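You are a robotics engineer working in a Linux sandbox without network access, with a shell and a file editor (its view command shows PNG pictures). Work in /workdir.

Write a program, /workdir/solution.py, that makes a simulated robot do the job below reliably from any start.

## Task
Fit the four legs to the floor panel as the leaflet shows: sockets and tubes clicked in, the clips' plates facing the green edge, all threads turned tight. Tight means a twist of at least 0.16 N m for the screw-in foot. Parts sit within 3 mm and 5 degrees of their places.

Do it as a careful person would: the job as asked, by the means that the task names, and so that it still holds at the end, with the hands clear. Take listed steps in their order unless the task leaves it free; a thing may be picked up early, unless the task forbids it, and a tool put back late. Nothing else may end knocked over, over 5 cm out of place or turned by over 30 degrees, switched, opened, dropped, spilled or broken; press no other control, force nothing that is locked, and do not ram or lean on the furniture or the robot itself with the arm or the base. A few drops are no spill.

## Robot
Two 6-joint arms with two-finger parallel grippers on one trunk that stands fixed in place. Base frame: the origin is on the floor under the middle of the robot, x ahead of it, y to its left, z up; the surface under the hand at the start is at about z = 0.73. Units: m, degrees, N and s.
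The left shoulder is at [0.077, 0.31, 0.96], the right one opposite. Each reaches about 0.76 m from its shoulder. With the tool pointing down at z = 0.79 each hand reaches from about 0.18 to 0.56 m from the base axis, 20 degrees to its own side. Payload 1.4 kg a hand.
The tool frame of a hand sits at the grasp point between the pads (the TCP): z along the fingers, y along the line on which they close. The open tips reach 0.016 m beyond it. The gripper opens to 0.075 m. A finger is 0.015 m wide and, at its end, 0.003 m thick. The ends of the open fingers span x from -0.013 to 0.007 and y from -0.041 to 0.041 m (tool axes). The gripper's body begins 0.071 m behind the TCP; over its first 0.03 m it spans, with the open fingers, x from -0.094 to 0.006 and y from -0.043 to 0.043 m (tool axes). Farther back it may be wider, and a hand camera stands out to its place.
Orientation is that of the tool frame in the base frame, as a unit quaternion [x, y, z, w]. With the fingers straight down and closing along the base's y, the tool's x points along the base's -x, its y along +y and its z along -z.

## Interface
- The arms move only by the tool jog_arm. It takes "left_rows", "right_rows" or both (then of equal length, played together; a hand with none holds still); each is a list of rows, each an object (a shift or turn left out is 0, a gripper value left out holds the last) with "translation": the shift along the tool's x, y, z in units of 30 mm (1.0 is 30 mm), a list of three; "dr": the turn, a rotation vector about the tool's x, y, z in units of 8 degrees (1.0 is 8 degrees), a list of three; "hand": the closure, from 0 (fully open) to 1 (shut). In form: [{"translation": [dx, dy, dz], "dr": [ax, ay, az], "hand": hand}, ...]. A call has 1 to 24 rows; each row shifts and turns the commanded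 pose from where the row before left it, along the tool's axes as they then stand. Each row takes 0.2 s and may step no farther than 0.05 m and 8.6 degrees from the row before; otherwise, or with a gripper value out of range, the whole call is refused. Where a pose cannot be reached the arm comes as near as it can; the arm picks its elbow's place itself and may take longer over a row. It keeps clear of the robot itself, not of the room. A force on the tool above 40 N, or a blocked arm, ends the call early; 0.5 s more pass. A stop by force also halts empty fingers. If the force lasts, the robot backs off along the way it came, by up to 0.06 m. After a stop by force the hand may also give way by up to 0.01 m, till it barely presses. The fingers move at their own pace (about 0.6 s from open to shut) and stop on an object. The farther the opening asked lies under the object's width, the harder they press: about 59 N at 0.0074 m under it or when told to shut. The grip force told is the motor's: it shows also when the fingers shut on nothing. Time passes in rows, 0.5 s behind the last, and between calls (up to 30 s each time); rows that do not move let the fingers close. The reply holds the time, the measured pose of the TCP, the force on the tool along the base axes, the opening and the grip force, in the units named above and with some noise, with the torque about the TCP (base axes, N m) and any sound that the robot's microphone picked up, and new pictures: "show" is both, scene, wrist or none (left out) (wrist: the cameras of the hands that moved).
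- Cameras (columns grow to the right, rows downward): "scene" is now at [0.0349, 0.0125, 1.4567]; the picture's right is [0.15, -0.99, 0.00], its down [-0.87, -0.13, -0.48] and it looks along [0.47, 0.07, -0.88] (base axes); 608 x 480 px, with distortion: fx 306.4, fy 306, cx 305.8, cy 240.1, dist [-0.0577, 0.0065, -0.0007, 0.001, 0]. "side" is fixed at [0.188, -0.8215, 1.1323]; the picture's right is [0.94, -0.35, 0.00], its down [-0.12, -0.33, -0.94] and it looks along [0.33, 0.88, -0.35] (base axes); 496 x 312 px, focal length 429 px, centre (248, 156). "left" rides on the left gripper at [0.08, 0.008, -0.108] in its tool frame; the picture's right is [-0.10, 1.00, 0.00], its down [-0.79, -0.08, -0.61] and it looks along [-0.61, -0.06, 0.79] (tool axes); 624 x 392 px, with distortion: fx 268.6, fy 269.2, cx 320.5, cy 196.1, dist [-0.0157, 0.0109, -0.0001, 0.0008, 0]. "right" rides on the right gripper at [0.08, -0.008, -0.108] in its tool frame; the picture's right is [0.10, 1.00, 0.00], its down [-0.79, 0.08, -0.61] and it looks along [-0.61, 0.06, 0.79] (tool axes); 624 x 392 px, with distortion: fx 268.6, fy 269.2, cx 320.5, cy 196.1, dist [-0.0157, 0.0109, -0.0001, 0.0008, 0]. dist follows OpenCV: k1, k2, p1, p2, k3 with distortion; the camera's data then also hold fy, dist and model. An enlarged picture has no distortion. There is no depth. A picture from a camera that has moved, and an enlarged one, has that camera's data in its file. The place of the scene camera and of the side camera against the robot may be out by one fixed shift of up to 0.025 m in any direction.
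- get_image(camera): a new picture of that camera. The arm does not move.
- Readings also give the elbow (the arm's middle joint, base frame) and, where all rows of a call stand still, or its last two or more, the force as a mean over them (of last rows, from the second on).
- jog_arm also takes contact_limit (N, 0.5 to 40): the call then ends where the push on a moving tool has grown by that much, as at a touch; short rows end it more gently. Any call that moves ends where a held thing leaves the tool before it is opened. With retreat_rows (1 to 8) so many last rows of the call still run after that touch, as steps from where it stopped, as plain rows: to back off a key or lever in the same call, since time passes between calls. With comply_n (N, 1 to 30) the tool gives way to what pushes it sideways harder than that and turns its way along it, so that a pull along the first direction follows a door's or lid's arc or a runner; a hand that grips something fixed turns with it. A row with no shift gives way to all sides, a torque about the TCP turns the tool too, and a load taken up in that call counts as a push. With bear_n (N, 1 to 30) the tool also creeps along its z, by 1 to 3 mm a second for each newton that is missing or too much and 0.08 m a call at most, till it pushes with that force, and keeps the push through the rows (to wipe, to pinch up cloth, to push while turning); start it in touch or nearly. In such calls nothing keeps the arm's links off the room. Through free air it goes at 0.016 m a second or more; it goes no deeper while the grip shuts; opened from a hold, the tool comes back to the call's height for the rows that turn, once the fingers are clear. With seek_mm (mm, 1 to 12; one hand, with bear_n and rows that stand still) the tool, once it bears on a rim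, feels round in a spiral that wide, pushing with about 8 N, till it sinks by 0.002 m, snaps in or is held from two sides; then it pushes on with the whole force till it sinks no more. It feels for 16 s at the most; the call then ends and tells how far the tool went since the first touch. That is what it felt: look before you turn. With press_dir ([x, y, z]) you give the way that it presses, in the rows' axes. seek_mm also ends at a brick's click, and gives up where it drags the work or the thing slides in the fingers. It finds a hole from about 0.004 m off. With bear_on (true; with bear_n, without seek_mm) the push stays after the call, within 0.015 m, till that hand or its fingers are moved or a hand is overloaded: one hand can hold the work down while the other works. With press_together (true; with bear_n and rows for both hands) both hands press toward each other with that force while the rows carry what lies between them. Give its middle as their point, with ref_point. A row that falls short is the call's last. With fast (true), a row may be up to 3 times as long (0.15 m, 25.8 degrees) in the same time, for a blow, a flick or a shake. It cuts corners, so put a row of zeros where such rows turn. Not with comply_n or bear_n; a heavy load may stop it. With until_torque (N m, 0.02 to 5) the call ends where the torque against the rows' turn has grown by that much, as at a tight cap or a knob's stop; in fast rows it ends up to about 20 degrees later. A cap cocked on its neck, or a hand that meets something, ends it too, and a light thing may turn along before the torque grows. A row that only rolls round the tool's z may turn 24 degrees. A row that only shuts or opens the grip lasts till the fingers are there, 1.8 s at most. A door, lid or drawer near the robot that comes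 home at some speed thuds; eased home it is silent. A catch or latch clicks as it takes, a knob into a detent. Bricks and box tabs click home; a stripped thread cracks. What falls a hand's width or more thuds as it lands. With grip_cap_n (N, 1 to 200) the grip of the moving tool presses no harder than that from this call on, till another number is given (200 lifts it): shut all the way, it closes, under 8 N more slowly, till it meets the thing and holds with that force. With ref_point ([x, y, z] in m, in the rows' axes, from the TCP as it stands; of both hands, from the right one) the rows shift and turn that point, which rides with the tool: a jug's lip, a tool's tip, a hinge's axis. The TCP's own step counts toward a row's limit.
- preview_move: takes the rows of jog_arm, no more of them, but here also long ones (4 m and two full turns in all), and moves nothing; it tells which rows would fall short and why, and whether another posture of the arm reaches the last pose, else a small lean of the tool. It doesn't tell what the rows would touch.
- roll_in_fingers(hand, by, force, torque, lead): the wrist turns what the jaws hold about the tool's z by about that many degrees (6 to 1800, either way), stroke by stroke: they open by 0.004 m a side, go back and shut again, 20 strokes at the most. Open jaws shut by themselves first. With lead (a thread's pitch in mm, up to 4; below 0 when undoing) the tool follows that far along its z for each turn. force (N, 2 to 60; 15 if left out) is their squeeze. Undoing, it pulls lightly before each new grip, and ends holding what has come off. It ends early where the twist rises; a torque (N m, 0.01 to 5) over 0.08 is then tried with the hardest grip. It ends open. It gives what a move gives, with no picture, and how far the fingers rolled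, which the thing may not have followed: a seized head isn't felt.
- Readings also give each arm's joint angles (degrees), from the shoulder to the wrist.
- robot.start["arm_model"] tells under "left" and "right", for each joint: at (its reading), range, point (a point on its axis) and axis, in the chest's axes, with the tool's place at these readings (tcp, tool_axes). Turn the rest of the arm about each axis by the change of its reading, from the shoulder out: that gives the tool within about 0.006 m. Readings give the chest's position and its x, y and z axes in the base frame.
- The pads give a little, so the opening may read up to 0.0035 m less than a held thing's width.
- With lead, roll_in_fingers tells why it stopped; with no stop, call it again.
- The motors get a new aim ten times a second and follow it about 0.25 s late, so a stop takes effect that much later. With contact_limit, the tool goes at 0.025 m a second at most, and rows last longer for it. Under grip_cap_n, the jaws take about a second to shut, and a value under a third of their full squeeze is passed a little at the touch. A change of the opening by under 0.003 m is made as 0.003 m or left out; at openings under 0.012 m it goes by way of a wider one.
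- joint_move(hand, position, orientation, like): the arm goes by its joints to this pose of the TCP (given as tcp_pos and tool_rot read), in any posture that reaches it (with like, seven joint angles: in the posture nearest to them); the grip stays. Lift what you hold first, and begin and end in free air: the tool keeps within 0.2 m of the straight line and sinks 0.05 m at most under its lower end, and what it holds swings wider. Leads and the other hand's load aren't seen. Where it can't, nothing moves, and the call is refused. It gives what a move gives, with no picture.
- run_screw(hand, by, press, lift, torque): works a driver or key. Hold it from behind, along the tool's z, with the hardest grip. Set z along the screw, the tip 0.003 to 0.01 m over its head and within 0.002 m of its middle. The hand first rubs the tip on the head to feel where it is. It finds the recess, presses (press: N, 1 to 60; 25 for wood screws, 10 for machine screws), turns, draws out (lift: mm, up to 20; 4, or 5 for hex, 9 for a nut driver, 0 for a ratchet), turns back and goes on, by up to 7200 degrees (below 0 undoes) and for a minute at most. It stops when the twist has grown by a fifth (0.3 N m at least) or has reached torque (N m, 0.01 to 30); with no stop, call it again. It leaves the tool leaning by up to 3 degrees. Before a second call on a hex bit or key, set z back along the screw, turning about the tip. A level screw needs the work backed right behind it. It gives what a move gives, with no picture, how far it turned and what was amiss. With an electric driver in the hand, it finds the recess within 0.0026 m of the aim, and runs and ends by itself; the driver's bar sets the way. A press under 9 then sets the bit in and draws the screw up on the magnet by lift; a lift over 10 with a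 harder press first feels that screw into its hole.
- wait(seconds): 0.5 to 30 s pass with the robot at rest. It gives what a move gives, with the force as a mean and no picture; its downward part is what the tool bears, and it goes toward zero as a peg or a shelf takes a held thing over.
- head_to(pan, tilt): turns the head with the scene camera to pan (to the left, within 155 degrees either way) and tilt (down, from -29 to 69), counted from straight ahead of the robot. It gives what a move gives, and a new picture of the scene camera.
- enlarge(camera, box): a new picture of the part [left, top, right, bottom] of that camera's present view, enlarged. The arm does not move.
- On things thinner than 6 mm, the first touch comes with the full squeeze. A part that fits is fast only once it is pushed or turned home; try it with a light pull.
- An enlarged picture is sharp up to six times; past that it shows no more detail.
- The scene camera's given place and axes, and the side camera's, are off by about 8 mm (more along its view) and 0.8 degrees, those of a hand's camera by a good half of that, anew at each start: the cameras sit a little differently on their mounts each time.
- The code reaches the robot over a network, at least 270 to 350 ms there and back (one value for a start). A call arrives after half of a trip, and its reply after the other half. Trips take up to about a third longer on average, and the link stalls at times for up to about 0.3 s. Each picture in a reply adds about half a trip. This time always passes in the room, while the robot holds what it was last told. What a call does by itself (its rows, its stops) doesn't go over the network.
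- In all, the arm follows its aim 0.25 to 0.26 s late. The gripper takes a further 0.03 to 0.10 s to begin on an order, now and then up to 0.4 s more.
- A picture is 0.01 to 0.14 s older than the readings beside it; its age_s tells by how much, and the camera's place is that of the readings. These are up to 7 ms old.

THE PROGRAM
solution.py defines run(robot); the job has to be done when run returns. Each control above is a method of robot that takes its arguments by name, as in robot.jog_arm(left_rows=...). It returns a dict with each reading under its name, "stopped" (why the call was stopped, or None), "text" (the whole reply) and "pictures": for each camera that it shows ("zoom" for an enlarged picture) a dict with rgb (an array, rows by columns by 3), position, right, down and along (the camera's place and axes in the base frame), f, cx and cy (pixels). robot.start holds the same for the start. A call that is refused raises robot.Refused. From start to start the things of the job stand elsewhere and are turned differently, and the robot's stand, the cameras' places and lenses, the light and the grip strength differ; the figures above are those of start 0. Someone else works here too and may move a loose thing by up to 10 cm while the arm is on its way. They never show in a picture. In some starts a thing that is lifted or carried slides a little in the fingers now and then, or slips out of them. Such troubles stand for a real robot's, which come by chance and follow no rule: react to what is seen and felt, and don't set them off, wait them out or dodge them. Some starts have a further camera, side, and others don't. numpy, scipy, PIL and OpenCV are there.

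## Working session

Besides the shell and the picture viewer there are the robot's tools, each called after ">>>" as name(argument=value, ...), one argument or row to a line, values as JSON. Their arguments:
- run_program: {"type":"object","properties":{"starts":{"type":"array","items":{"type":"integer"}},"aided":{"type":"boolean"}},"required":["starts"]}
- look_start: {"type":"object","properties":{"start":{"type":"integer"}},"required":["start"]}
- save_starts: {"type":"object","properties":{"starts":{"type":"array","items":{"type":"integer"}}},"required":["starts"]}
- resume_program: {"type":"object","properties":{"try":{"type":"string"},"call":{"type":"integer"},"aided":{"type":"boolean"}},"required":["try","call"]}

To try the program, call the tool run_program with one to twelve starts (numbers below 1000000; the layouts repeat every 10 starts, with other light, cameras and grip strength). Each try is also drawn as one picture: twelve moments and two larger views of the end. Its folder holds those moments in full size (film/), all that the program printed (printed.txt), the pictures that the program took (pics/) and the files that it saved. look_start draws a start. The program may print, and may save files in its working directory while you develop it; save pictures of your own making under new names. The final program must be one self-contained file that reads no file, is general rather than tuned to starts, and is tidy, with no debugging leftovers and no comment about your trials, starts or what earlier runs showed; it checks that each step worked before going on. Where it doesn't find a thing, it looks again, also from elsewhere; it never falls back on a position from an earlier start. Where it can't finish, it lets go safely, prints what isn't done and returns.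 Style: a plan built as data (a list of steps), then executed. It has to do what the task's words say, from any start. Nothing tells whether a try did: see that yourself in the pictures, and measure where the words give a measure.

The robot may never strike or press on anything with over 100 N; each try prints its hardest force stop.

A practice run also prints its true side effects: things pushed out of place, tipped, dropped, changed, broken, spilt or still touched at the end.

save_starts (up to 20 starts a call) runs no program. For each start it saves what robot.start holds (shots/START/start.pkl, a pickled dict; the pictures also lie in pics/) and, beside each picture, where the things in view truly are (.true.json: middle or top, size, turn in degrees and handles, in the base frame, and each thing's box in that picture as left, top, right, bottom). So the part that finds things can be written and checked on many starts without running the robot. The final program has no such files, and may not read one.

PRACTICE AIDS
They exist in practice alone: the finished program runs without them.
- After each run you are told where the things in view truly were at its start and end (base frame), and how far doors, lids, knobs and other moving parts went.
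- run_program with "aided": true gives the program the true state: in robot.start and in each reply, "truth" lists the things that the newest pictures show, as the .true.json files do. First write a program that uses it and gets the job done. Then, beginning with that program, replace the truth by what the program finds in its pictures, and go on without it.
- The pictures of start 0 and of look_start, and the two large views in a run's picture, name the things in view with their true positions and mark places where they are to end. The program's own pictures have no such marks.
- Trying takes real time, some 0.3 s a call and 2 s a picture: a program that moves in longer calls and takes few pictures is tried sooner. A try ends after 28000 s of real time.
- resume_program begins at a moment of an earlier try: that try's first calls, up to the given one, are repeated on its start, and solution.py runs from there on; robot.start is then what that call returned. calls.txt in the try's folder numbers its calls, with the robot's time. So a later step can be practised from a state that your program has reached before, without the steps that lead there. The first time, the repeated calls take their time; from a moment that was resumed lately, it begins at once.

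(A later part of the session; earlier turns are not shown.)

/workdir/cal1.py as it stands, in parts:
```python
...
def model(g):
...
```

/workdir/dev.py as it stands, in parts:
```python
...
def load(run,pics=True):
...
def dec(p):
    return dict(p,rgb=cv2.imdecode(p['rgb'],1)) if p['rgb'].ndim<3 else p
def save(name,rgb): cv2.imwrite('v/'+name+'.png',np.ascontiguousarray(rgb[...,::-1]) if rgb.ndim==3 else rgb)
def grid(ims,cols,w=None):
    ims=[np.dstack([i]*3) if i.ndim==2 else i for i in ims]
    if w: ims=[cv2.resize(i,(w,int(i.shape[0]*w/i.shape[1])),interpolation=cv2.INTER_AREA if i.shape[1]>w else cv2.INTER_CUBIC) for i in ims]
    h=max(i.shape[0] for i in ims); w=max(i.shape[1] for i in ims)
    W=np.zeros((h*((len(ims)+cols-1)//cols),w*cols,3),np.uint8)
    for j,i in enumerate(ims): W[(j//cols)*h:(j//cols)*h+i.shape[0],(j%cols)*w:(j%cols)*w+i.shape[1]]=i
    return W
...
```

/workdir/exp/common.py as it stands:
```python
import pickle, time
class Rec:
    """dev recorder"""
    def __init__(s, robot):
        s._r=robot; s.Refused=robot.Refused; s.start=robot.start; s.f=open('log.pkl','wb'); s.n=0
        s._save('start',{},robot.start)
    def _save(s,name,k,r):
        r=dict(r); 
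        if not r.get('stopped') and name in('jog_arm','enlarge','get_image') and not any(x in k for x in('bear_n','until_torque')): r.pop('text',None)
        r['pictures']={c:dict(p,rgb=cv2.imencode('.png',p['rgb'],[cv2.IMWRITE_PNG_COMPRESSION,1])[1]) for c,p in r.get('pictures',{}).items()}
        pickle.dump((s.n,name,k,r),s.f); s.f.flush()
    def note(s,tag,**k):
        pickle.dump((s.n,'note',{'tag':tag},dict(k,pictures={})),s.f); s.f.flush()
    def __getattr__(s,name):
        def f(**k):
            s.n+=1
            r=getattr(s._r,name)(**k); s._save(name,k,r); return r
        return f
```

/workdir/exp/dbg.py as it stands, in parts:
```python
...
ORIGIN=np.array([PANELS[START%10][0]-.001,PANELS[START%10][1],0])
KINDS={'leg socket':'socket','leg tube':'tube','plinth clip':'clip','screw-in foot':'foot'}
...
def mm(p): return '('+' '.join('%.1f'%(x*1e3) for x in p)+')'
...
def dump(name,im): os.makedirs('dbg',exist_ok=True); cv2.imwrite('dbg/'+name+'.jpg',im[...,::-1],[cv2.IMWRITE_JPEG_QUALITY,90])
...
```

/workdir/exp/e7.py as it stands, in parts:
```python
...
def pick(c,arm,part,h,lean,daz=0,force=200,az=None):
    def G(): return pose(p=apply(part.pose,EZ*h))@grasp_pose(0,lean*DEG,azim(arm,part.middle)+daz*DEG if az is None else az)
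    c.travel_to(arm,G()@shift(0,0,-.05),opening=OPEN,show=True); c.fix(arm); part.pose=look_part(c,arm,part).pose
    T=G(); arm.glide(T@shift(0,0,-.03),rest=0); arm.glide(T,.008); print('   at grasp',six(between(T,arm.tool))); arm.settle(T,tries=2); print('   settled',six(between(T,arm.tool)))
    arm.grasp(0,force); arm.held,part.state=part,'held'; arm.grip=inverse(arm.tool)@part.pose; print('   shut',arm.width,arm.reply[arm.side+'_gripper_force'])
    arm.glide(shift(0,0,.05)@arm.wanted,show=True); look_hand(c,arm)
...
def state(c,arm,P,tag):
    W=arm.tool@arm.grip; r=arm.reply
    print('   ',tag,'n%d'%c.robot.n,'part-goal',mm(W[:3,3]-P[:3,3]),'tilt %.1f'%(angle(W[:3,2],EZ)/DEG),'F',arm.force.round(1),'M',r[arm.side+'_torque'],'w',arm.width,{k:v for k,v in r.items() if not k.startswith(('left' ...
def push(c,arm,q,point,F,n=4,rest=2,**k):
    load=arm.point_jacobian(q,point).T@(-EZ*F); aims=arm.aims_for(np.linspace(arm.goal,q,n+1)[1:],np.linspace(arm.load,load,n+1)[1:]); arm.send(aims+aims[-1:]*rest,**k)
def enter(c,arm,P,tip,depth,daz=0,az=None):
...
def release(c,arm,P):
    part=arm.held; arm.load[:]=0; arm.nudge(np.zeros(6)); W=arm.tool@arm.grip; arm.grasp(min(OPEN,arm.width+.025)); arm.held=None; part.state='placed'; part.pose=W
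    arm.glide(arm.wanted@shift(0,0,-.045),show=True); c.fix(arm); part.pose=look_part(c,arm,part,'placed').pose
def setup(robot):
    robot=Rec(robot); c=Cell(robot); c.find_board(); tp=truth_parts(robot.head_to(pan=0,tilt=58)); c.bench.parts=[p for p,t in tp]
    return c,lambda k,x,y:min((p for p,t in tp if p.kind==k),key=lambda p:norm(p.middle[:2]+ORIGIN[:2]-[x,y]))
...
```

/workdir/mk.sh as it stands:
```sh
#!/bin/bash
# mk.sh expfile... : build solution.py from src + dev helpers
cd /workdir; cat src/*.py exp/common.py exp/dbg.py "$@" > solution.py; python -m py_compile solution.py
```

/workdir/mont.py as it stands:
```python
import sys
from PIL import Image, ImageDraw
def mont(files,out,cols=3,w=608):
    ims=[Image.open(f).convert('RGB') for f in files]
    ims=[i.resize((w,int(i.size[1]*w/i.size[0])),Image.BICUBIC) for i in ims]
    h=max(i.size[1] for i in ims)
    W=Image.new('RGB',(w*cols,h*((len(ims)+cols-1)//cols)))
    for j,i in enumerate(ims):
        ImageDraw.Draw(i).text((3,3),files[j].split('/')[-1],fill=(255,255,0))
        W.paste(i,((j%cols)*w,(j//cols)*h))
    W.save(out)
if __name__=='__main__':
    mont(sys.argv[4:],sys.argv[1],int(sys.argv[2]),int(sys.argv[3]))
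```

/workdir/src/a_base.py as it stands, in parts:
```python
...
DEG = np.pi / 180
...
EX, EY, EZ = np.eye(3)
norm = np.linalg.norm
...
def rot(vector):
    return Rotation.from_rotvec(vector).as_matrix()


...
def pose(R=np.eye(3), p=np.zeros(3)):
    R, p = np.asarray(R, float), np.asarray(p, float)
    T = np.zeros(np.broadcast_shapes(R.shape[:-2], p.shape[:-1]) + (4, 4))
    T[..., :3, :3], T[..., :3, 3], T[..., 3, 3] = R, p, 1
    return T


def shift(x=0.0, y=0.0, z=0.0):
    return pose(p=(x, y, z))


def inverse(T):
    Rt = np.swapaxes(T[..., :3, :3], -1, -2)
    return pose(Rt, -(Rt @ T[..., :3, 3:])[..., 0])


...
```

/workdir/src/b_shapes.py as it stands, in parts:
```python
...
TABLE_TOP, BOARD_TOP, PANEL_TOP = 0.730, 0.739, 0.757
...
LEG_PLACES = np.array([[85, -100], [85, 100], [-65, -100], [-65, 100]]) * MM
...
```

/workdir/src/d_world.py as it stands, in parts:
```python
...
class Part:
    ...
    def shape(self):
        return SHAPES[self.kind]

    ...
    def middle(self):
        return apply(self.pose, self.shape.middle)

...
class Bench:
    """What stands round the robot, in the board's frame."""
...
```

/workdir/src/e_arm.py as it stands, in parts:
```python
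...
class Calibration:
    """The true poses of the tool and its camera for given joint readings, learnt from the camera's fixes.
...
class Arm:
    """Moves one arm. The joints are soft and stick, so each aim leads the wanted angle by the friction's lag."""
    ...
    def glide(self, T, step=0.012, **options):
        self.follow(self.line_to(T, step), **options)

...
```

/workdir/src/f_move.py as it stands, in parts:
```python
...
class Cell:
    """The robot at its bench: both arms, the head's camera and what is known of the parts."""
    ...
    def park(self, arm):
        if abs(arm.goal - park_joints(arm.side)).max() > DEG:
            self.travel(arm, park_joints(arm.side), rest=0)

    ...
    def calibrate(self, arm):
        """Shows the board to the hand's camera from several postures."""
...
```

View /workdir/start0/pics/000_scene.png

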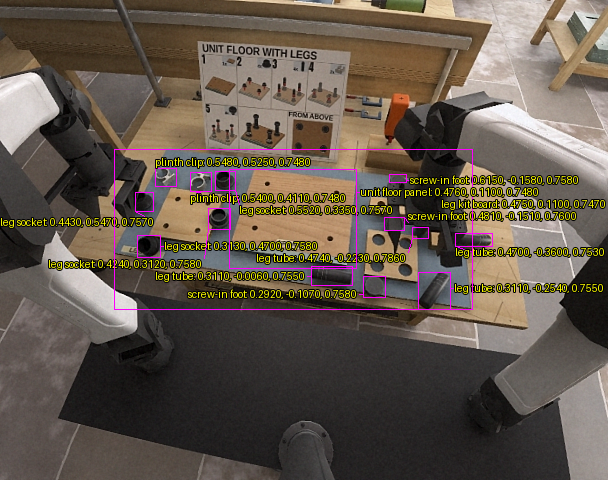

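```bash
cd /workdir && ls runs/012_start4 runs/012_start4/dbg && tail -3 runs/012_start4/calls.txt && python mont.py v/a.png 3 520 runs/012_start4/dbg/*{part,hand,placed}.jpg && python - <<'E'
from dev import *
L=load('005_start4',False)
Z=[dec(r['pictures']['zoom'])['rgb'] for n,nm,k,r in L if nm=='enlarge' and k['camera']=='scene']
print(len(Z),[k['box'] for n,nm,k,r in L if nm=='enlarge'])
save('b',grid([(255*(z/255.)**.7).astype(np.uint8) for z in Z],3,560))
E
```

```text
runs/012_start4:
calls.txt
dbg
film
film.png
log.pkl
pics
printed.txt
solution.py

runs/012_start4/dbg:
010_part.jpg
017_hand.jpg
020_hand.jpg
038_hand.jpg
043_fix.jpg
044_placed.jpg
046_part.jpg
053_hand.jpg
056_hand.jpg
074_fix.jpg
075_hand.jpg
081_placed.jpg
81 148.5 s enlarge
82 152.9 s jog_arm
83 154.3 s head_to
10 [[415, 233, 533, 326], [332, 233, 450, 327], [246, 233, 365, 327], [161, 233, 279, 327], [78, 232, 197, 326], [392, 164, 511, 258], [320, 164, 438, 258], [246, 164, 365, 258], [173, 164, 291, 258], [101, 164, 220, 258]]
```

View /workdir/v/a.png

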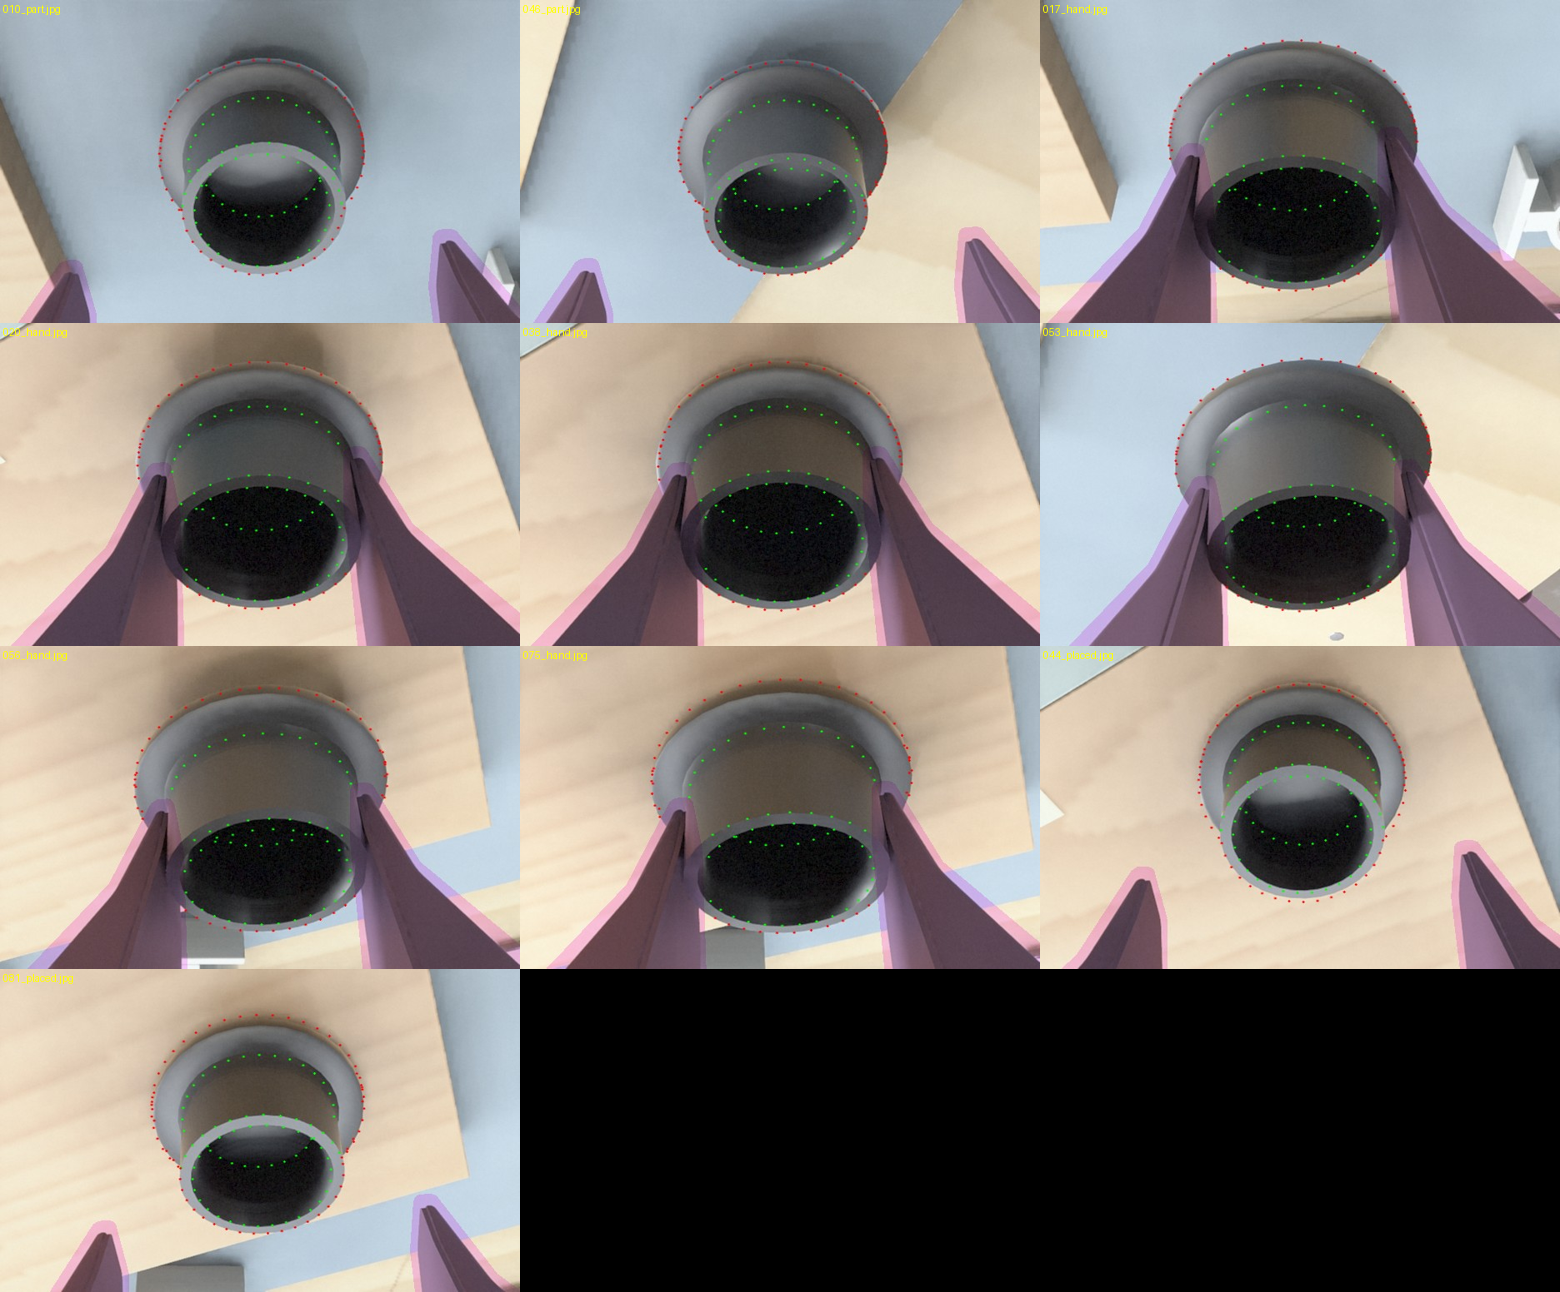

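View /workdir/v/b.png

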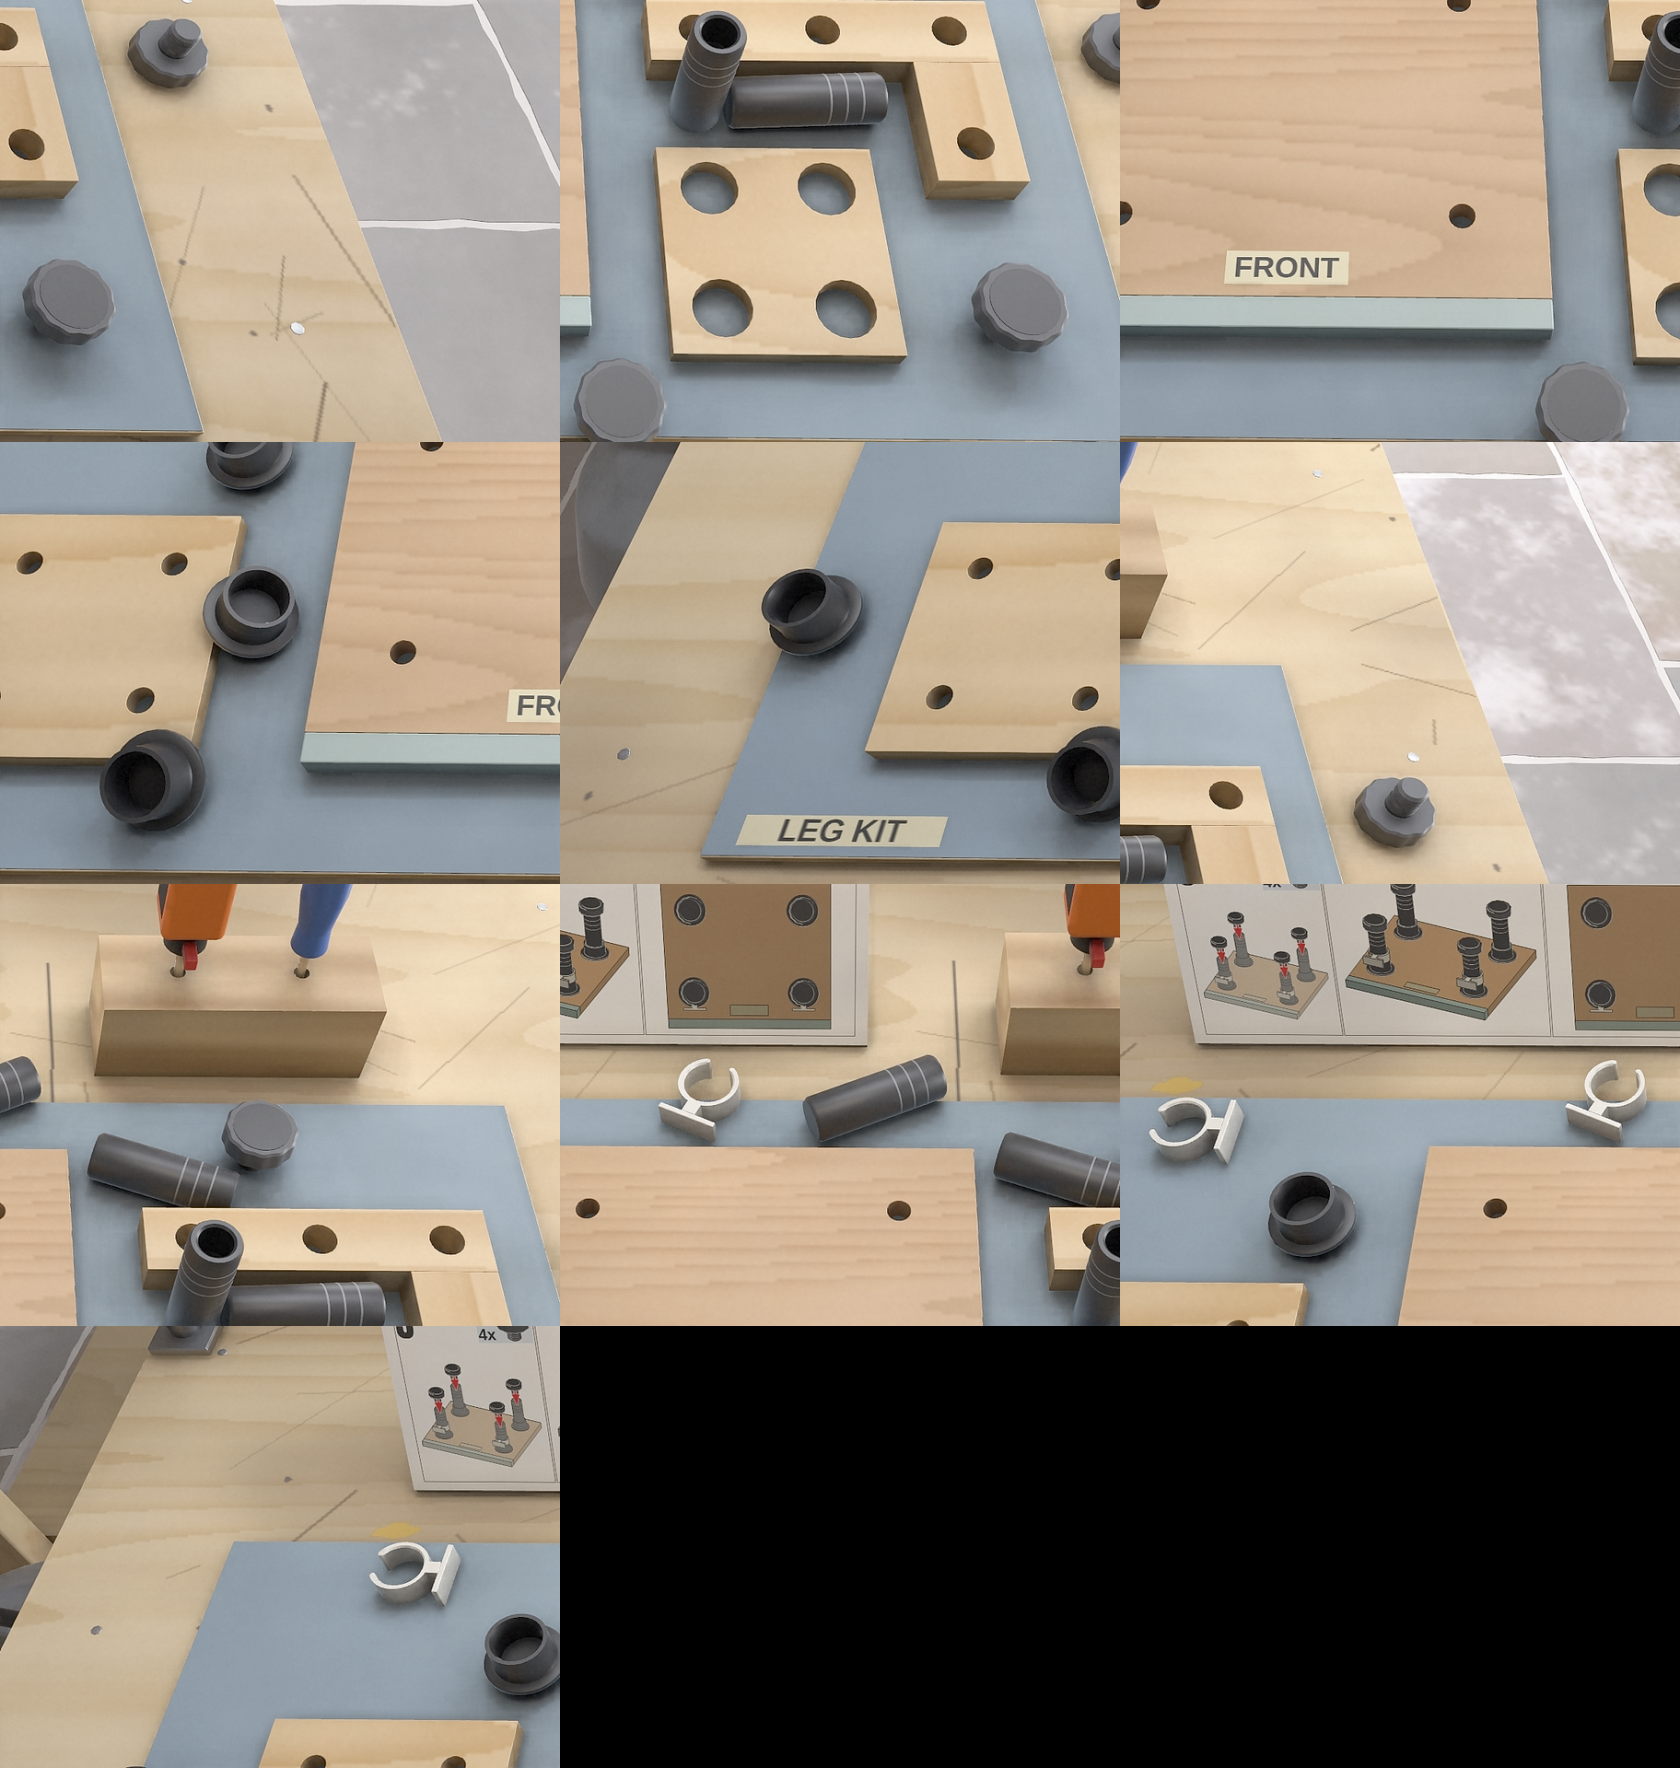

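```bash
cd /workdir && sed -n '1,/^def run/p' exp/e7.py | head -n -1 > exp/h7.py && cat >> exp/h7.py <<'E'
def ckpt(c,tag=''):
    r=c.robot; c.robot=None
    for a in c.arms.values(): a.robot=None
    def plain(o): return {k:v for k,v in o.__dict__.items()}
    parts=c.bench.parts
    d={'n':r.n,'parts':[plain(p) for p in parts],'arms':{s:(dict(plain(a),model=None,held=parts.index(a.held) if a.held else None),plain(a.model)) for s,a in c.arms.items()}}
    os.makedirs('ck',exist_ok=True); pickle.dump(d,open('ck/%d.pkl'%r.n,'wb')); print('CHECKPOINT',r.n,tag)
    c.robot=r
    for a in c.arms.values(): a.robot=r
def restore(robot,run,n):
    d=pickle.load(open('/workdir/runs/%s/ck/%d.pkl'%(run,n),'rb')); robot=Rec(robot); robot.n=n
    c=Cell.__new__(Cell); c.robot=robot; c.arms={}; parts=[Part(**p) for p in d['parts']]
    for s,(a,m) in d['arms'].items():
        A=Arm.__new__(Arm); A.__dict__.update(a); A.robot=robot; A.model=Calibration.__new__(Calibration); A.model.__dict__.update(m); A.held=None if a['held'] is None else parts[a['held']]; c.arms[s]=A
    c.bench=Bench(A.model.base); c.bench.parts=parts
    return c,lambda k,x,y:min((p for p in parts if p.kind==k),key=lambda p:norm(p.middle[:2]+ORIGIN[:2]-[x,y]))
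def true_at(r,kind,p):
    t=[t for t in r.get('truth',[]) if KINDS.get(t['name'])==kind]
    if not t: return '-'
    t=min(t,key=lambda t:norm(np.array(t['centre'])-ORIGIN-p)); return mm(np.array(t['centre'])-ORIGIN)+' yaw %s'%t.get('yaw')+str({k:v for k,v in t.items() if k not in('name','centre','yaw','size','box','boxes')} or '')
def press(c,arm,q,point,P,Fs):
    for F in Fs:
        arm.sounds=[]; push(c,arm,q,point,F,show=True); state(c,arm,P,'F%d'%F); print('        true',true_at(arm.reply,arm.held.kind,P[:3,3]))
        if arm.sounds: break
    push(c,arm,q,point,0,show=True); state(c,arm,P,'F0');print('        true',true_at(arm.reply,arm.held.kind,P[:3,3]))
E
cat > exp/e8.py <<'E'
def run(robot):
    c,near=setup(robot); L,R=c.arms.values(); c.calibrate(L)
    P=shift(*LEG_PLACES[2],PANEL_TOP)
    part=near('socket',.504,.279)
    pick(c,L,part,.019,10); q,point=enter(c,L,P,-.011,.011); press(c,L,q,point,P,(0,6,10,13,16,19,22)); release(c,L,P); part.pose=P; c.park(L)
    c.calibrate(R); ckpt(c,'socket in')
    part=near('tube',.439,-.163); P=shift(0,0,.003)@P
    pick(c,R,part,.078,10); q,point=enter(c,R,P,0,.023); press(c,R,q,point,P,(0,3,6,10,13,16,19,22,25)); release(c,R,P); c.park(R); ckpt(c,'tube in')
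    part=near('clip',.609,.092); mid=part.middle; part.pose=pose(rot(EZ*-25*DEG),mid-rot(EZ*-25*DEG)@part.shape.middle); C=shift(0,0,.023)@P
    pick(c,L,part,.013,30,az=-25*DEG); ckpt(c,'clip held')
    T=C@inverse(L.grip); az=np.arctan2(T[1,1],T[0,1])-np.pi/2
    q,point=enter(c,L,C,0,.072,az=az)
    for z in (.06,.04,.02,.005):
        L.glide(shift(0,0,z)@C@inverse(L.grip),.006,show=True); state(c,L,C,'z%.3f'%z); print('        true',true_at(L.reply,'clip',C[:3,3]))
    press(c,L,q,point,C,(0,3,6,10,13)); release(c,L,C); c.park(L); ckpt(c,'clip on')
    part=near('foot',.301,-.326); F=shift(0,0,.095)@P
    pick(c,R,part,.008,0); q,point=enter(c,R,F,-.022,.022); ckpt(c,'foot touch')
    press(c,R,q,point,F,(0,3,6)); ckpt(c,'foot pressed')
    for i in range(6):
        r=c.robot.roll_in_fingers(hand='right',by=360,lead=3,force=20); print({k:v for k,v in r.items() if not k.startswith(('left','chest','head','pict','truth','text'))})
        print('        true',true_at(c.robot.get_image(camera='right'),'foot',F[:3,3]))
E
./mk.sh exp/h7.py exp/e8.py
```

```text
(no output)
```

>>> run_program(
  starts=[4],
  aided=true,
)

```text
start 4: the program ran to its end; ended at 444 s after 136 calls; force stops 0; side effects: unit foot is still touched; picture: runs/013_start4/film.png
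truly, at the start (base frame, m): plinth clip middle [0.579, 0.376, 0.748], turned -3.0 degrees; plinth clip middle [0.609, 0.092, 0.748], turned -115.0 degrees; leg socket middle [0.28, 0.289, 0.758], turned 148.0 degrees; leg tube middle [0.439, -0.163, 0.786], turned -69.0 degrees; screw-in foot middle [0.564, -0.216, 0.758], turned 175.0 degrees; leg socket middle [0.504, 0.279, 0.757], turned -49.0 degrees; leg tube middle [0.439, -0.229, 0.755], turned -177.0 degrees; screw-in foot middle [0.301, -0.326, 0.758], turned -169.0 degrees; leg socket middle [0.386, 0.253, 0.758], turned -159.0 degrees; leg tube middle [0.541, -0.152, 0.755], turned 160.0 degrees; screw-in foot middle [0.244, -0.101, 0.758], turned -155.0 degrees; leg socket middle [0.386, 0.496, 0.757], turned -66.0 degrees; leg tube middle [0.604, -0.025, 0.755], turned -155.0 degrees; screw-in foot middle [0.489, -0.447, 0.749], turned 24.0 degrees; unit floor panel middle [0.426, 0.06, 0.748], turned -90.0 degrees; leg kit board middle [0.425, 0.06, 0.747], turned -90.0 degrees
truly, at the end (base frame, m): plinth clip middle [0.579, 0.376, 0.748], turned -3.0 degrees; plinth clip middle [0.354, -0.04, 0.792], turned -92.0 degrees; leg socket middle [0.28, 0.289, 0.758], turned 148.0 degrees; leg tube middle [0.361, -0.041, 0.809], turned -48.0 degrees; screw-in foot middle [0.564, -0.216, 0.758], turned 175.0 degrees; leg socket middle [0.361, -0.041, 0.765], turned -95.0 degrees; leg tube middle [0.44, -0.229, 0.755], turned -178.0 degrees; screw-in foot middle [0.361, -0.04, 0.862], turned 156.0 degrees; leg socket middle [0.386, 0.253, 0.758], turned -159.0 degrees; leg tube middle [0.541, -0.152, 0.755], turned 159.0 degrees; screw-in foot middle [0.244, -0.101, 0.758], turned -155.0 degrees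; leg socket middle [0.386, 0.496, 0.757], turned -66.0 degrees; leg tube middle [0.604, -0.025, 0.755], turned -156.0 degrees; screw-in foot middle [0.489, -0.447, 0.749], turned 24.0 degrees; leg kit board middle [0.425, 0.06, 0.747], turned -90.0 degrees; unit floor panel middle [0.427, 0.06, 0.748], turned -90.0 degrees
truly, parts that move: way bar (green end pushed in: it drives in; red: o slides from -5 (shut) to 5 (open) mm: 5 at the start, 5 to 5 on the way, 5 at the end
 0.75, 0.012, -0.027], 'right_wrist_force': [3.6, 1.7, 0.7], 'right_torque': [-0.05, 0.11, 0.04], 'right_width': 0.0432, 'right_gripper_force': 18.7, 'right_joint angles': [34.5, 28.7, 0.0, 101.0, 49.8, 86.7, 117.3], 'right_elbow': [0.181, -0.2173, 1.1922], 'fingers rolled': 3.0, 'strokes': 3}
        true (-65.0 -100.0 862.0) yaw 139.0{'tilt': 0, 'foot_top_z': [0.842, 0.881]}
{'stopped': 'the arm has no room for the strokes', 'time': 350.8, 'right_tcp_pos': [0.3585, -0.0372, 0.8296], 'right_tool_rot': [0.664, 0.747, 0.015, -0.026], 'right_wrist_force': [4.4, 3.5, -0.8], 'right_torque': [0.06, 0.03, 0.04], 'right_width': 0.0415, 'right_gripper_force': 18.3, 'right_joint angles': [34.3, 29.5, 0.0, 103.3, 46.2, 86.6, 117.6], 'right_elbow': [0.1839, -0.215, 1.19], 'fingers rolled': 3.0, 'strokes': 3}
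        true (-65.0 -100.0 862.0) yaw 139.0{'tilt': 0, 'foot_top_z': [0.842, 0.881]}
{'stopped': 'the arm has no room for the strokes', 'time': 380.9, 'right_tcp_pos': [0.358, -0.0328, 0.8228], 'right_tool_rot': [0.585, 0.81, 0.016, -0.025], 'right_wrist_force': [4.1, 2.2, -0.2], 'right_torque': [0.14, -0.24, 0.07], 'right_width': 0.0415, 'right_gripper_force': 19.8, 'right_joint angles': [34.5, 32.3, 0.0, 100.6, 46.4, 86.7, 106.2], 'right_elbow': [0.1931, -0.209, 1.1829], 'fingers rolled': 3.0, 'strokes': 3}
        true (-64.0 -100.0 862.0) yaw 140.0{'tilt': 0, 'foot_top_z': [0.842, 0.881]}
{'stopped': 'the force on the tool changed by as much as was asked; the commanded pose is now the measured one', 'time': 412.4, 'right_tcp_pos': [0.3553, -0.0378, 0.8218], 'right_tool_rot': [0.662, 0.749, 0.009, -0.028], 'right_wrist_force': [3.0, 1.9, 1.4], 'right_torque': [-0.05, 0.0, -0.01], 'right_width': 0.075, 'right_gripper_force': 0.1, 'right_joint angles': [34.5, 30.4, 0.0, 104.0, 45.5, 86.6, 117.3], 'right_elbow': [0.1872, -0.2131, 1.1881], 'fingers rolled': 0.0, 'strokes': 0}
        true (-64.0 -100.0 862.0) yaw 139.0{'tilt': 0, 'foot_top_z': [0.842, 0.881]}
{'stopped': 'the arm has no room for the strokes', 'time': 443.4, 'right_tcp_pos': [0.3568, -0.029, 0.8235], 'right_tool_rot': [0.601, 0.799, 0.015, -0.029], 'right_wrist_force': [2.2, 0.6, 0.1], 'right_torque': [0.31, -0.42, 0.13], 'right_width': 0.0403, 'right_gripper_force': 20.3, 'right_joint angles': [34.9, 32.4, 0.0, 100.5, 46.5, 86.3, 108.8], 'right_elbow': [0.1921, -0.208, 1.183], 'fingers rolled': 6.0, 'strokes': 3}
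        true (-64.0 -100.0 862.0) yaw 156.0{'tilt': 0, 'foot_top_z': [0.842, 0.882]}
```

```bash
cd /workdir && cut -c1-260 runs/013_start4/printed.txt | grep -v "^  fix" | sed 's/^ *//' | awk '{printf "%s%s", (/^true/?" | ":"\n"), $0}' | sed "s/'foot_top_z': //; s/'tilt'/t/" | cut -c1-230 | head -90; python mont.py v/a.png 4 400 runs/013_start4/dbg/*{part,hand,placed}.jpg
```

```text
part n10 socket sup 0.93 cre 0.61 moved (1.2 0.2 1.4 mm, -1.2 -2.8 -0.1 deg) at (80.6 219.0 750.3)
at grasp (0.4 1.1 -1.0 mm, -0.2 0.0 0.0 deg)
settled (0.4 1.1 -1.0 mm, -0.2 0.0 0.0 deg)
shut 0.0405 51.2
hand n15 socket sup 1.00/106 cre 0.72 moved (0.0 1.8 -0.6 mm, -0.4 0.7 0.1 deg) sd (0.2 0.1 0.2 mm, 0.4 0.3 1.5 deg) w 0.0405
hand n18 socket sup 1.00/106 cre 0.70 moved (-0.9 0.0 -0.0 mm, -0.1 4.3 0.0 deg) sd (0.1 0.2 0.2 mm, 0.4 0.4 1.5 deg) w 0.0405
settle 0.5 in 1 (0.35 1.49 0.70 0.70 0.55 0.55) (0.35 1.05 0.76 0.60 0.55 0.55)
settle 0.5 in 1
hover n20 part-goal (1.5 -1.5 13.9) tilt 0.5 F [ 0.5 -0.6 -2.5] M [0.01, -0.05, -0.04] w 0.0405 
touch n21 part-goal (1.0 0.6 9.9) tilt 0.3 F [-1.1  0.7  1.8] M [0.06, -0.01, 0.05] w 0.0405 
F0 n22 part-goal (0.7 1.1 1.9) tilt 0.1 F [-0.4  0.1  2.1] M [0.05, -0.03, 0.07] w 0.0405  | true (-65.0 -100.0 768.0) yaw -95.0{t: 3, [0.747, 0.788]}
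F6 n23 part-goal (-0.1 1.3 -0.5) tilt 0.1 F [ 1.5 -2.1  9.5] M [0.19, 0.15, 0.12] w 0.0405  | true (-65.0 -100.0 766.0) yaw -96.0{t: 3, [0.745, 0.786]}
F10 n24 part-goal (-0.5 1.7 -1.4) tilt 0.0 F [ 1.3 -2.4 13.1] M [0.24, 0.2, 0.04] w 0.0405  | true (-65.0 -100.0 766.0) yaw -96.0{t: 3, [0.745, 0.786]}
F13 n25 part-goal (-1.1 1.2 -1.8) tilt 0.2 F [-0.4  0.1 15.5] M [0.28, 0.19, 0.02] w 0.0405  | true (-65.0 -100.0 766.0) yaw -96.0{t: 3, [0.746, 0.786]}
F16 n26 part-goal (-1.4 1.4 -2.3) tilt 0.2 F [-0.1 -0.5 18. ] M [0.28, 0.26, 0.07] w 0.0405  | true (-65.0 -100.0 766.0) yaw -96.0{t: 3, [0.746, 0.786]}
F19 n27 part-goal (-1.8 0.7 -3.9) tilt 0.6 F [ 0.7 -0.4 21. ] M [0.03, 0.14, -0.04] w 0.0405 {'heard': 'snap'} | true (-65.0 -100.0 765.0) yaw -95.0{t: 0, [0.746, 0.783]}
F0 n28 part-goal (0.6 0.4 -1.3) tilt 0.5 F [ 0.6 -1.6  4.7] M [-0.02, -0.02, 0.01] w 0.0405  | true (-65.0 -100.0 765.0) yaw -95.0{t: 0, [0.746, 0.783]}
placed n32 socket sup 0.98 cre 0.79 moved (-1.6 0.5 1.5 mm, -0.5 -1.3 0.2 deg) at (-65.4 -99.5 758.2)
CHECKPOINT 37 socket in
part n39 tube sup 0.64 cre 0.74 moved (0.1 0.5 0.0 mm, -0.2 -0.1 0.0 deg) at (14.2 -222.7 738.5)
at grasp (-0.2 0.8 -0.8 mm, -0.0 -0.2 -0.3 deg)
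settled (-0.2 0.8 -0.8 mm, -0.0 -0.2 -0.3 deg)
shut 0.031 50.9
hand n44 tube sup 0.84/107 cre 0.91 moved (0.3 1.1 -0.9 mm, 0.0 -0.4 -0.0 deg) sd (0.2 0.1 0.3 mm, 0.1 0.1 1.5 deg) w 0.031
hand n47 tube sup 0.98/106 cre 0.82 moved (-0.1 0.1 0.3 mm, 0.1 0.3 -0.0 deg) sd (0.1 0.1 0.2 mm, 0.1 0.1 1.5 deg) w 0.031
settle 0.0 in 4 (0.35 1.39 0.70 0.76 0.60 0.55) (0.35 1.05 0.68 0.60 0.56 0.55)
settle 2.3 in 4
hover n55 part-goal (3.4 2.7 26.5) tilt 1.3 F [ 1.7  1.5 -0. ] M [0.0, 0.07, 0.02] w 0.031 
touch n56 part-goal (0.4 0.2 18.9) tilt 0.2 F [-2.1 -1.7  0.6] M [0.02, 0.02, 0.02] w 0.031 
F0 n57 part-goal (-0.6 0.1 1.6) tilt 0.0 F [-0.4  0.6  3.2] M [-0.09, 0.03, -0.04] w 0.031  | true (-65.0 -100.0 810.0) yaw -49.0{t: 0, [0.762, 0.857]}
F3 n58 part-goal (-0.8 0.3 0.8) tilt 0.2 F [-0.9 -0.3  6.6] M [-0.1, 0.0, 0.01] w 0.031  | true (-65.0 -100.0 810.0) yaw -49.0{t: 0, [0.762, 0.857]}
F6 n59 part-goal (-0.9 0.2 0.4) tilt 0.3 F [-1.5  0.   9.5] M [-0.11, 0.0, -0.02] w 0.031  | true (-65.0 -101.0 810.0) yaw -49.0{t: 0, [0.762, 0.857]}
F10 n60 part-goal (-1.0 -0.1 -0.1) tilt 0.3 F [-0.4  0.8 13.4] M [-0.11, 0.04, -0.02] w 0.031  | true (-65.0 -100.0 810.0) yaw -49.0{t: 0, [0.762, 0.857]}
F13 n61 part-goal (-1.2 0.1 -0.5) tilt 0.4 F [ 1.3  2.  16.9] M [-0.18, 0.05, -0.03] w 0.031  | true (-65.0 -100.0 810.0) yaw -49.0{t: 0, [0.762, 0.857]}
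F16 n62 part-goal (-1.3 -0.2 -0.9) tilt 0.4 F [-0.4  0.6 18.6] M [-0.12, 0.02, 0.01] w 0.031  | true (-65.0 -100.0 810.0) yaw -49.0{t: 0, [0.762, 0.857]}
F19 n63 part-goal (-1.4 0.2 -1.6) tilt 0.4 F [-0.4  0.4 21.8] M [-0.14, 0.0, -0.02] w 0.031  | true (-65.0 -100.0 810.0) yaw -49.0{t: 0, [0.762, 0.857]}
F22 n64 part-goal (-2.4 -0.2 -3.2) tilt 0.5 F [-1.5  0.3 23.1] M [-0.33, -0.1, -0.05] w 0.031 {'heard': 'snap'} | true (-65.0 -100.0 809.0) yaw -49.0{t: 0, [0.761, 0.856]}
F0 n65 part-goal (0.0 0.8 0.4) tilt 0.5 F [-2.2  0.4  5. ] M [-0.22, -0.22, -0.07] w 0.031  | true (-65.0 -100.0 809.0) yaw -49.0{t: 0, [0.761, 0.856]}
placed n69 tube sup 0.83 cre 0.74 moved (-0.1 0.6 -0.1 mm, -0.5 -0.1 -0.0 deg) at (-64.9 -99.0 760.9)
CHECKPOINT 70 tube in
part n73 clip sup 0.75 cre 0.56 moved (-0.3 -0.5 0.7 mm, 0.1 -1.9 1.0 deg) at (192.3 27.8 740.0)
at grasp (-0.0 0.4 -1.5 mm, 0.0 -0.1 0.0 deg)
settled (-0.0 0.4 -1.5 mm, 0.0 -0.1 0.0 deg)
shut 0.0395 51.1
hand n78 clip sup 0.93/98 cre 0.62 moved (-0.3 0.6 -0.2 mm, 0.5 0.3 -0.4 deg) sd (0.3 0.2 0.2 mm, 0.3 0.3 0.4 deg) w 0.0395
CHECKPOINT 78 clip held
hand n81 clip sup 0.94/99 cre 0.73 moved (0.1 0.0 2.1 mm, 0.7 2.4 -0.1 deg) sd (0.4 0.1 0.2 mm, 0.4 0.3 0.4 deg) w 0.0395
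settle 0.4 in 3 (0.35 1.49 0.70 0.82 0.60 0.55) (0.35 1.05 0.58 0.60 0.55 0.55)
settle 0.4 in 0
hover n84 part-goal (1.1 -1.4 77.1) tilt 1.2 F [ 1.6 -2.9  0.1] M [-0.03, 0.04, -0.04] w 0.0395 
touch n85 part-goal (0.1 -0.4 70.8) tilt 0.6 F [-1.1  1.8  0.8] M [0.03, -0.02, -0.02] w 0.0395 
z0.060 n86 part-goal (-0.2 -1.0 62.5) tilt 0.6 F [0.7 0.3 2.2] M [0.06, 0.07, -0.05] w 0.0395  | true (-73.0 -100.0 857.0) yaw -90.0{t: 2, [0.847, 0.867]}
z0.040 n87 part-goal (0.1 -0.9 41.9) tilt 0.6 F [0.6 0.2 2. ] M [0.08, 0.09, -0.07] w 0.0395  | true (-72.0 -100.0 836.0) yaw -90.0{t: 2, [0.826, 0.846]}
z0.020 n88 part-goal (0.3 -1.4 22.7) tilt 0.5 F [0.3 0.1 2.3] M [0.1, 0.05, -0.08] w 0.0395  | true (-72.0 -101.0 817.0) yaw -90.0{t: 2, [0.807, 0.827]}
z0.005 n89 part-goal (-0.2 -0.7 7.9) tilt 0.5 F [0.4 0.2 2.5] M [0.05, 0.07, -0.03] w 0.0395  | true (-72.0 -100.0 802.0) yaw -90.0{t: 2, [0.792, 0.812]}
F0 n90 part-goal (-0.4 -1.0 1.8) tilt 0.5 F [-0.3  0.2  2. ] M [0.08, 0.01, 0.07] w 0.0395  | true (-72.0 -100.0 796.0) yaw -90.0{t: 2, [0.786, 0.806]}
F3 n91 part-goal (-0.6 -1.0 -1.9) tilt 0.6 F [-0.3  1.   4.3] M [0.05, 0.08, 0.04] w 0.0395  | true (-72.0 -100.0 793.0) yaw -90.0{t: 2, [0.783, 0.802]}
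F6 n92 part-goal (-1.9 -1.5 -2.6) tilt 0.5 F [-0.9  3.   6.4] M [-0.08, 0.04, 0.06] w 0.0395  | true (-72.0 -100.0 793.0) yaw -90.0{t: 2, [0.783, 0.802]}
F10 n93 part-goal (-2.4 -1.1 -3.6) tilt 0.5 F [-0.6  2.  10.6] M [-0.07, 0.1, 0.08] w 0.0395  | true (-72.0 -100.0 793.0) yaw -90.0{t: 2, [0.783, 0.802]}
F13 n94 part-goal (-3.4 -1.2 -4.0) tilt 0.6 F [ 0.5 -0.1 14.6] M [0.02, 0.24, 0.07] w 0.0395  | true (-73.0 -100.0 793.0) yaw -90.0{t: 2, [0.783, 0.802]}
F0 n95 part-goal (0.1 -0.7 -1.6) tilt 0.6 F [ 0.1 -0.4  4. ] M [-0.02, 0.11, 0.04] w 0.0395  | true (-72.0 -100.0 793.0) yaw -90.0{t: 2, [0.783, 0.802]}
placed n99 clip sup 0.86 cre 0.64 moved (0.2 0.6 0.1 mm, 1.2 0.6 1.9 deg) at (-63.5 -99.0 782.0)
CHECKPOINT 101 clip on
part n103 foot sup 0.84 cre 0.76 moved (-0.9 -0.2 0.8 mm, 0.4 -1.0 0.0 deg) at (-125.0 -386.2 762.6)
at grasp (-0.4 1.5 0.1 mm, -0.0 -0.3 0.2 deg)
settled (-0.4 0.4 -0.1 mm, 0.3 -0.3 0.2 deg)
shut 0.0455 50.9
hand n109 foot sup 0.96/85 cre 0.78 moved (-0.1 0.1 -0.4 mm, 1.1 0.5 0.0 deg) sd (0.4 0.2 0.4 mm, 0.6 0.5 1.5 deg) w 0.0455
hand n112 foot sup 0.72/87 cre 0.86 moved (-0.3 0.1 0.3 mm, 0.6 0.1 0.0 deg) sd (0.4 0.4 0.5 mm, 0.6 0.6 1.5 deg) w 0.0455
settle 0.4 in 3 (0.30 1.67 0.70 0.54 0.60 0.55) (0.35 1.05 0.78 0.58 0.64 0.55)
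settle 1.0 in 4
hover n119 part-goal (-0.1 0.6 26.3) tilt 0.6 F [-3.3 -2.8 -1.4] M [0.03, 0.05, 0.0] w 0.0455 
touch n120 part-goal (-0.9 0.6 19.2) tilt 0.3 F [-4.1 -2.8  1.2] M [-0.04, -0.04, 0.05] w 0.0455 
CHECKPOINT 120 foot touch
F0 n121 part-goal (0.3 1.1 9.0) tilt 0.2 F [-0.6  1.8  8.2] M [-0.08, -0.51, -0.06] w 0.0455  | true (-65.0 -100.0 863.0) yaw -123.0{t: 0, [0.843, 0.882]}
F3 n122 part-goal (0.1 1.2 8.6) tilt 0.3 F [ 2.3  3.5 12.6] M [-0.25, -0.14, -0.02] w 0.0455  | true (-65.0 -100.0 863.0) yaw -123.0{t: 0, [0.843, 0.882]}
F6 n123 part-goal (0.1 0.9 8.1) tilt 0.3 F [ 2.1  3.4 15.4] M [-0.22, -0.11, -0.03] w 0.0455  | true (-65.0 -100.0 863.0) yaw -123.0{t: 0, [0.843, 0.882]}
F0 n124 part-goal (0.0 0.8 9.0) tilt 0.4 F [-0.1  1.7  8.7] M [-0.19, -0.13, -0.06] w 0.0455  | true (-65.0 -100.0 863.0) yaw -123.0{t: 0, [0.843, 0.882]}
CHECKPOINT 124 foot pressed
{'stopped': 'the arm has no room for the strokes', 'time': 289.6, 'right_tcp_pos': [0.3589, -0.0301, 0.8712], 'right_tool_rot': [0.601, 0.798, 0.007, -0.029], 'right_wrist_force': [3.4, 2.2, 0.0], 'right_torque': [0.06, -0.03, 0.0
{'stopped': 'the arm has no room for the strokes', 'time': 320.6, 'right_tcp_pos': [0.3591, -0.0356, 0.8442], 'right_tool_rot': [0.661, 0.75, 0.012, -0.027], 'right_wrist_force': [3.6, 1.7, 0.7], 'right_torque': [-0.05, 0.11, 0.04
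{'stopped': 'the arm has no room for the strokes', 'time': 350.8, 'right_tcp_pos': [0.3585, -0.0372, 0.8296], 'right_tool_rot': [0.664, 0.747, 0.015, -0.026], 'right_wrist_force': [4.4, 3.5, -0.8], 'right_torque': [0.06, 0.03, 0.0
{'stopped': 'the arm has no room for the strokes', 'time': 380.9, 'right_tcp_pos': [0.358, -0.0328, 0.8228], 'right_tool_rot': [0.585, 0.81, 0.016, -0.025], 'right_wrist_force': [4.1, 2.2, -0.2], 'right_torque': [0.14, -0.24, 0.07
{'stopped': 'the force on the tool changed by as much as was asked; the commanded pose is now the measured one', 'time': 412.4, 'right_tcp_pos': [0.3553, -0.0378, 0.8218], 'right_tool_rot': [0.662, 0.749, 0.009, -0.028], 'right_wr
{'stopped': 'the arm has no room for the strokes', 'time': 443.4, 'right_tcp_pos': [0.3568, -0.029, 0.8235], 'right_tool_rot': [0.601, 0.799, 0.015, -0.029], 'right_wrist_force': [2.2, 0.6, 0.1], 'right_torque': [0.31, -0.42, 0.13
```

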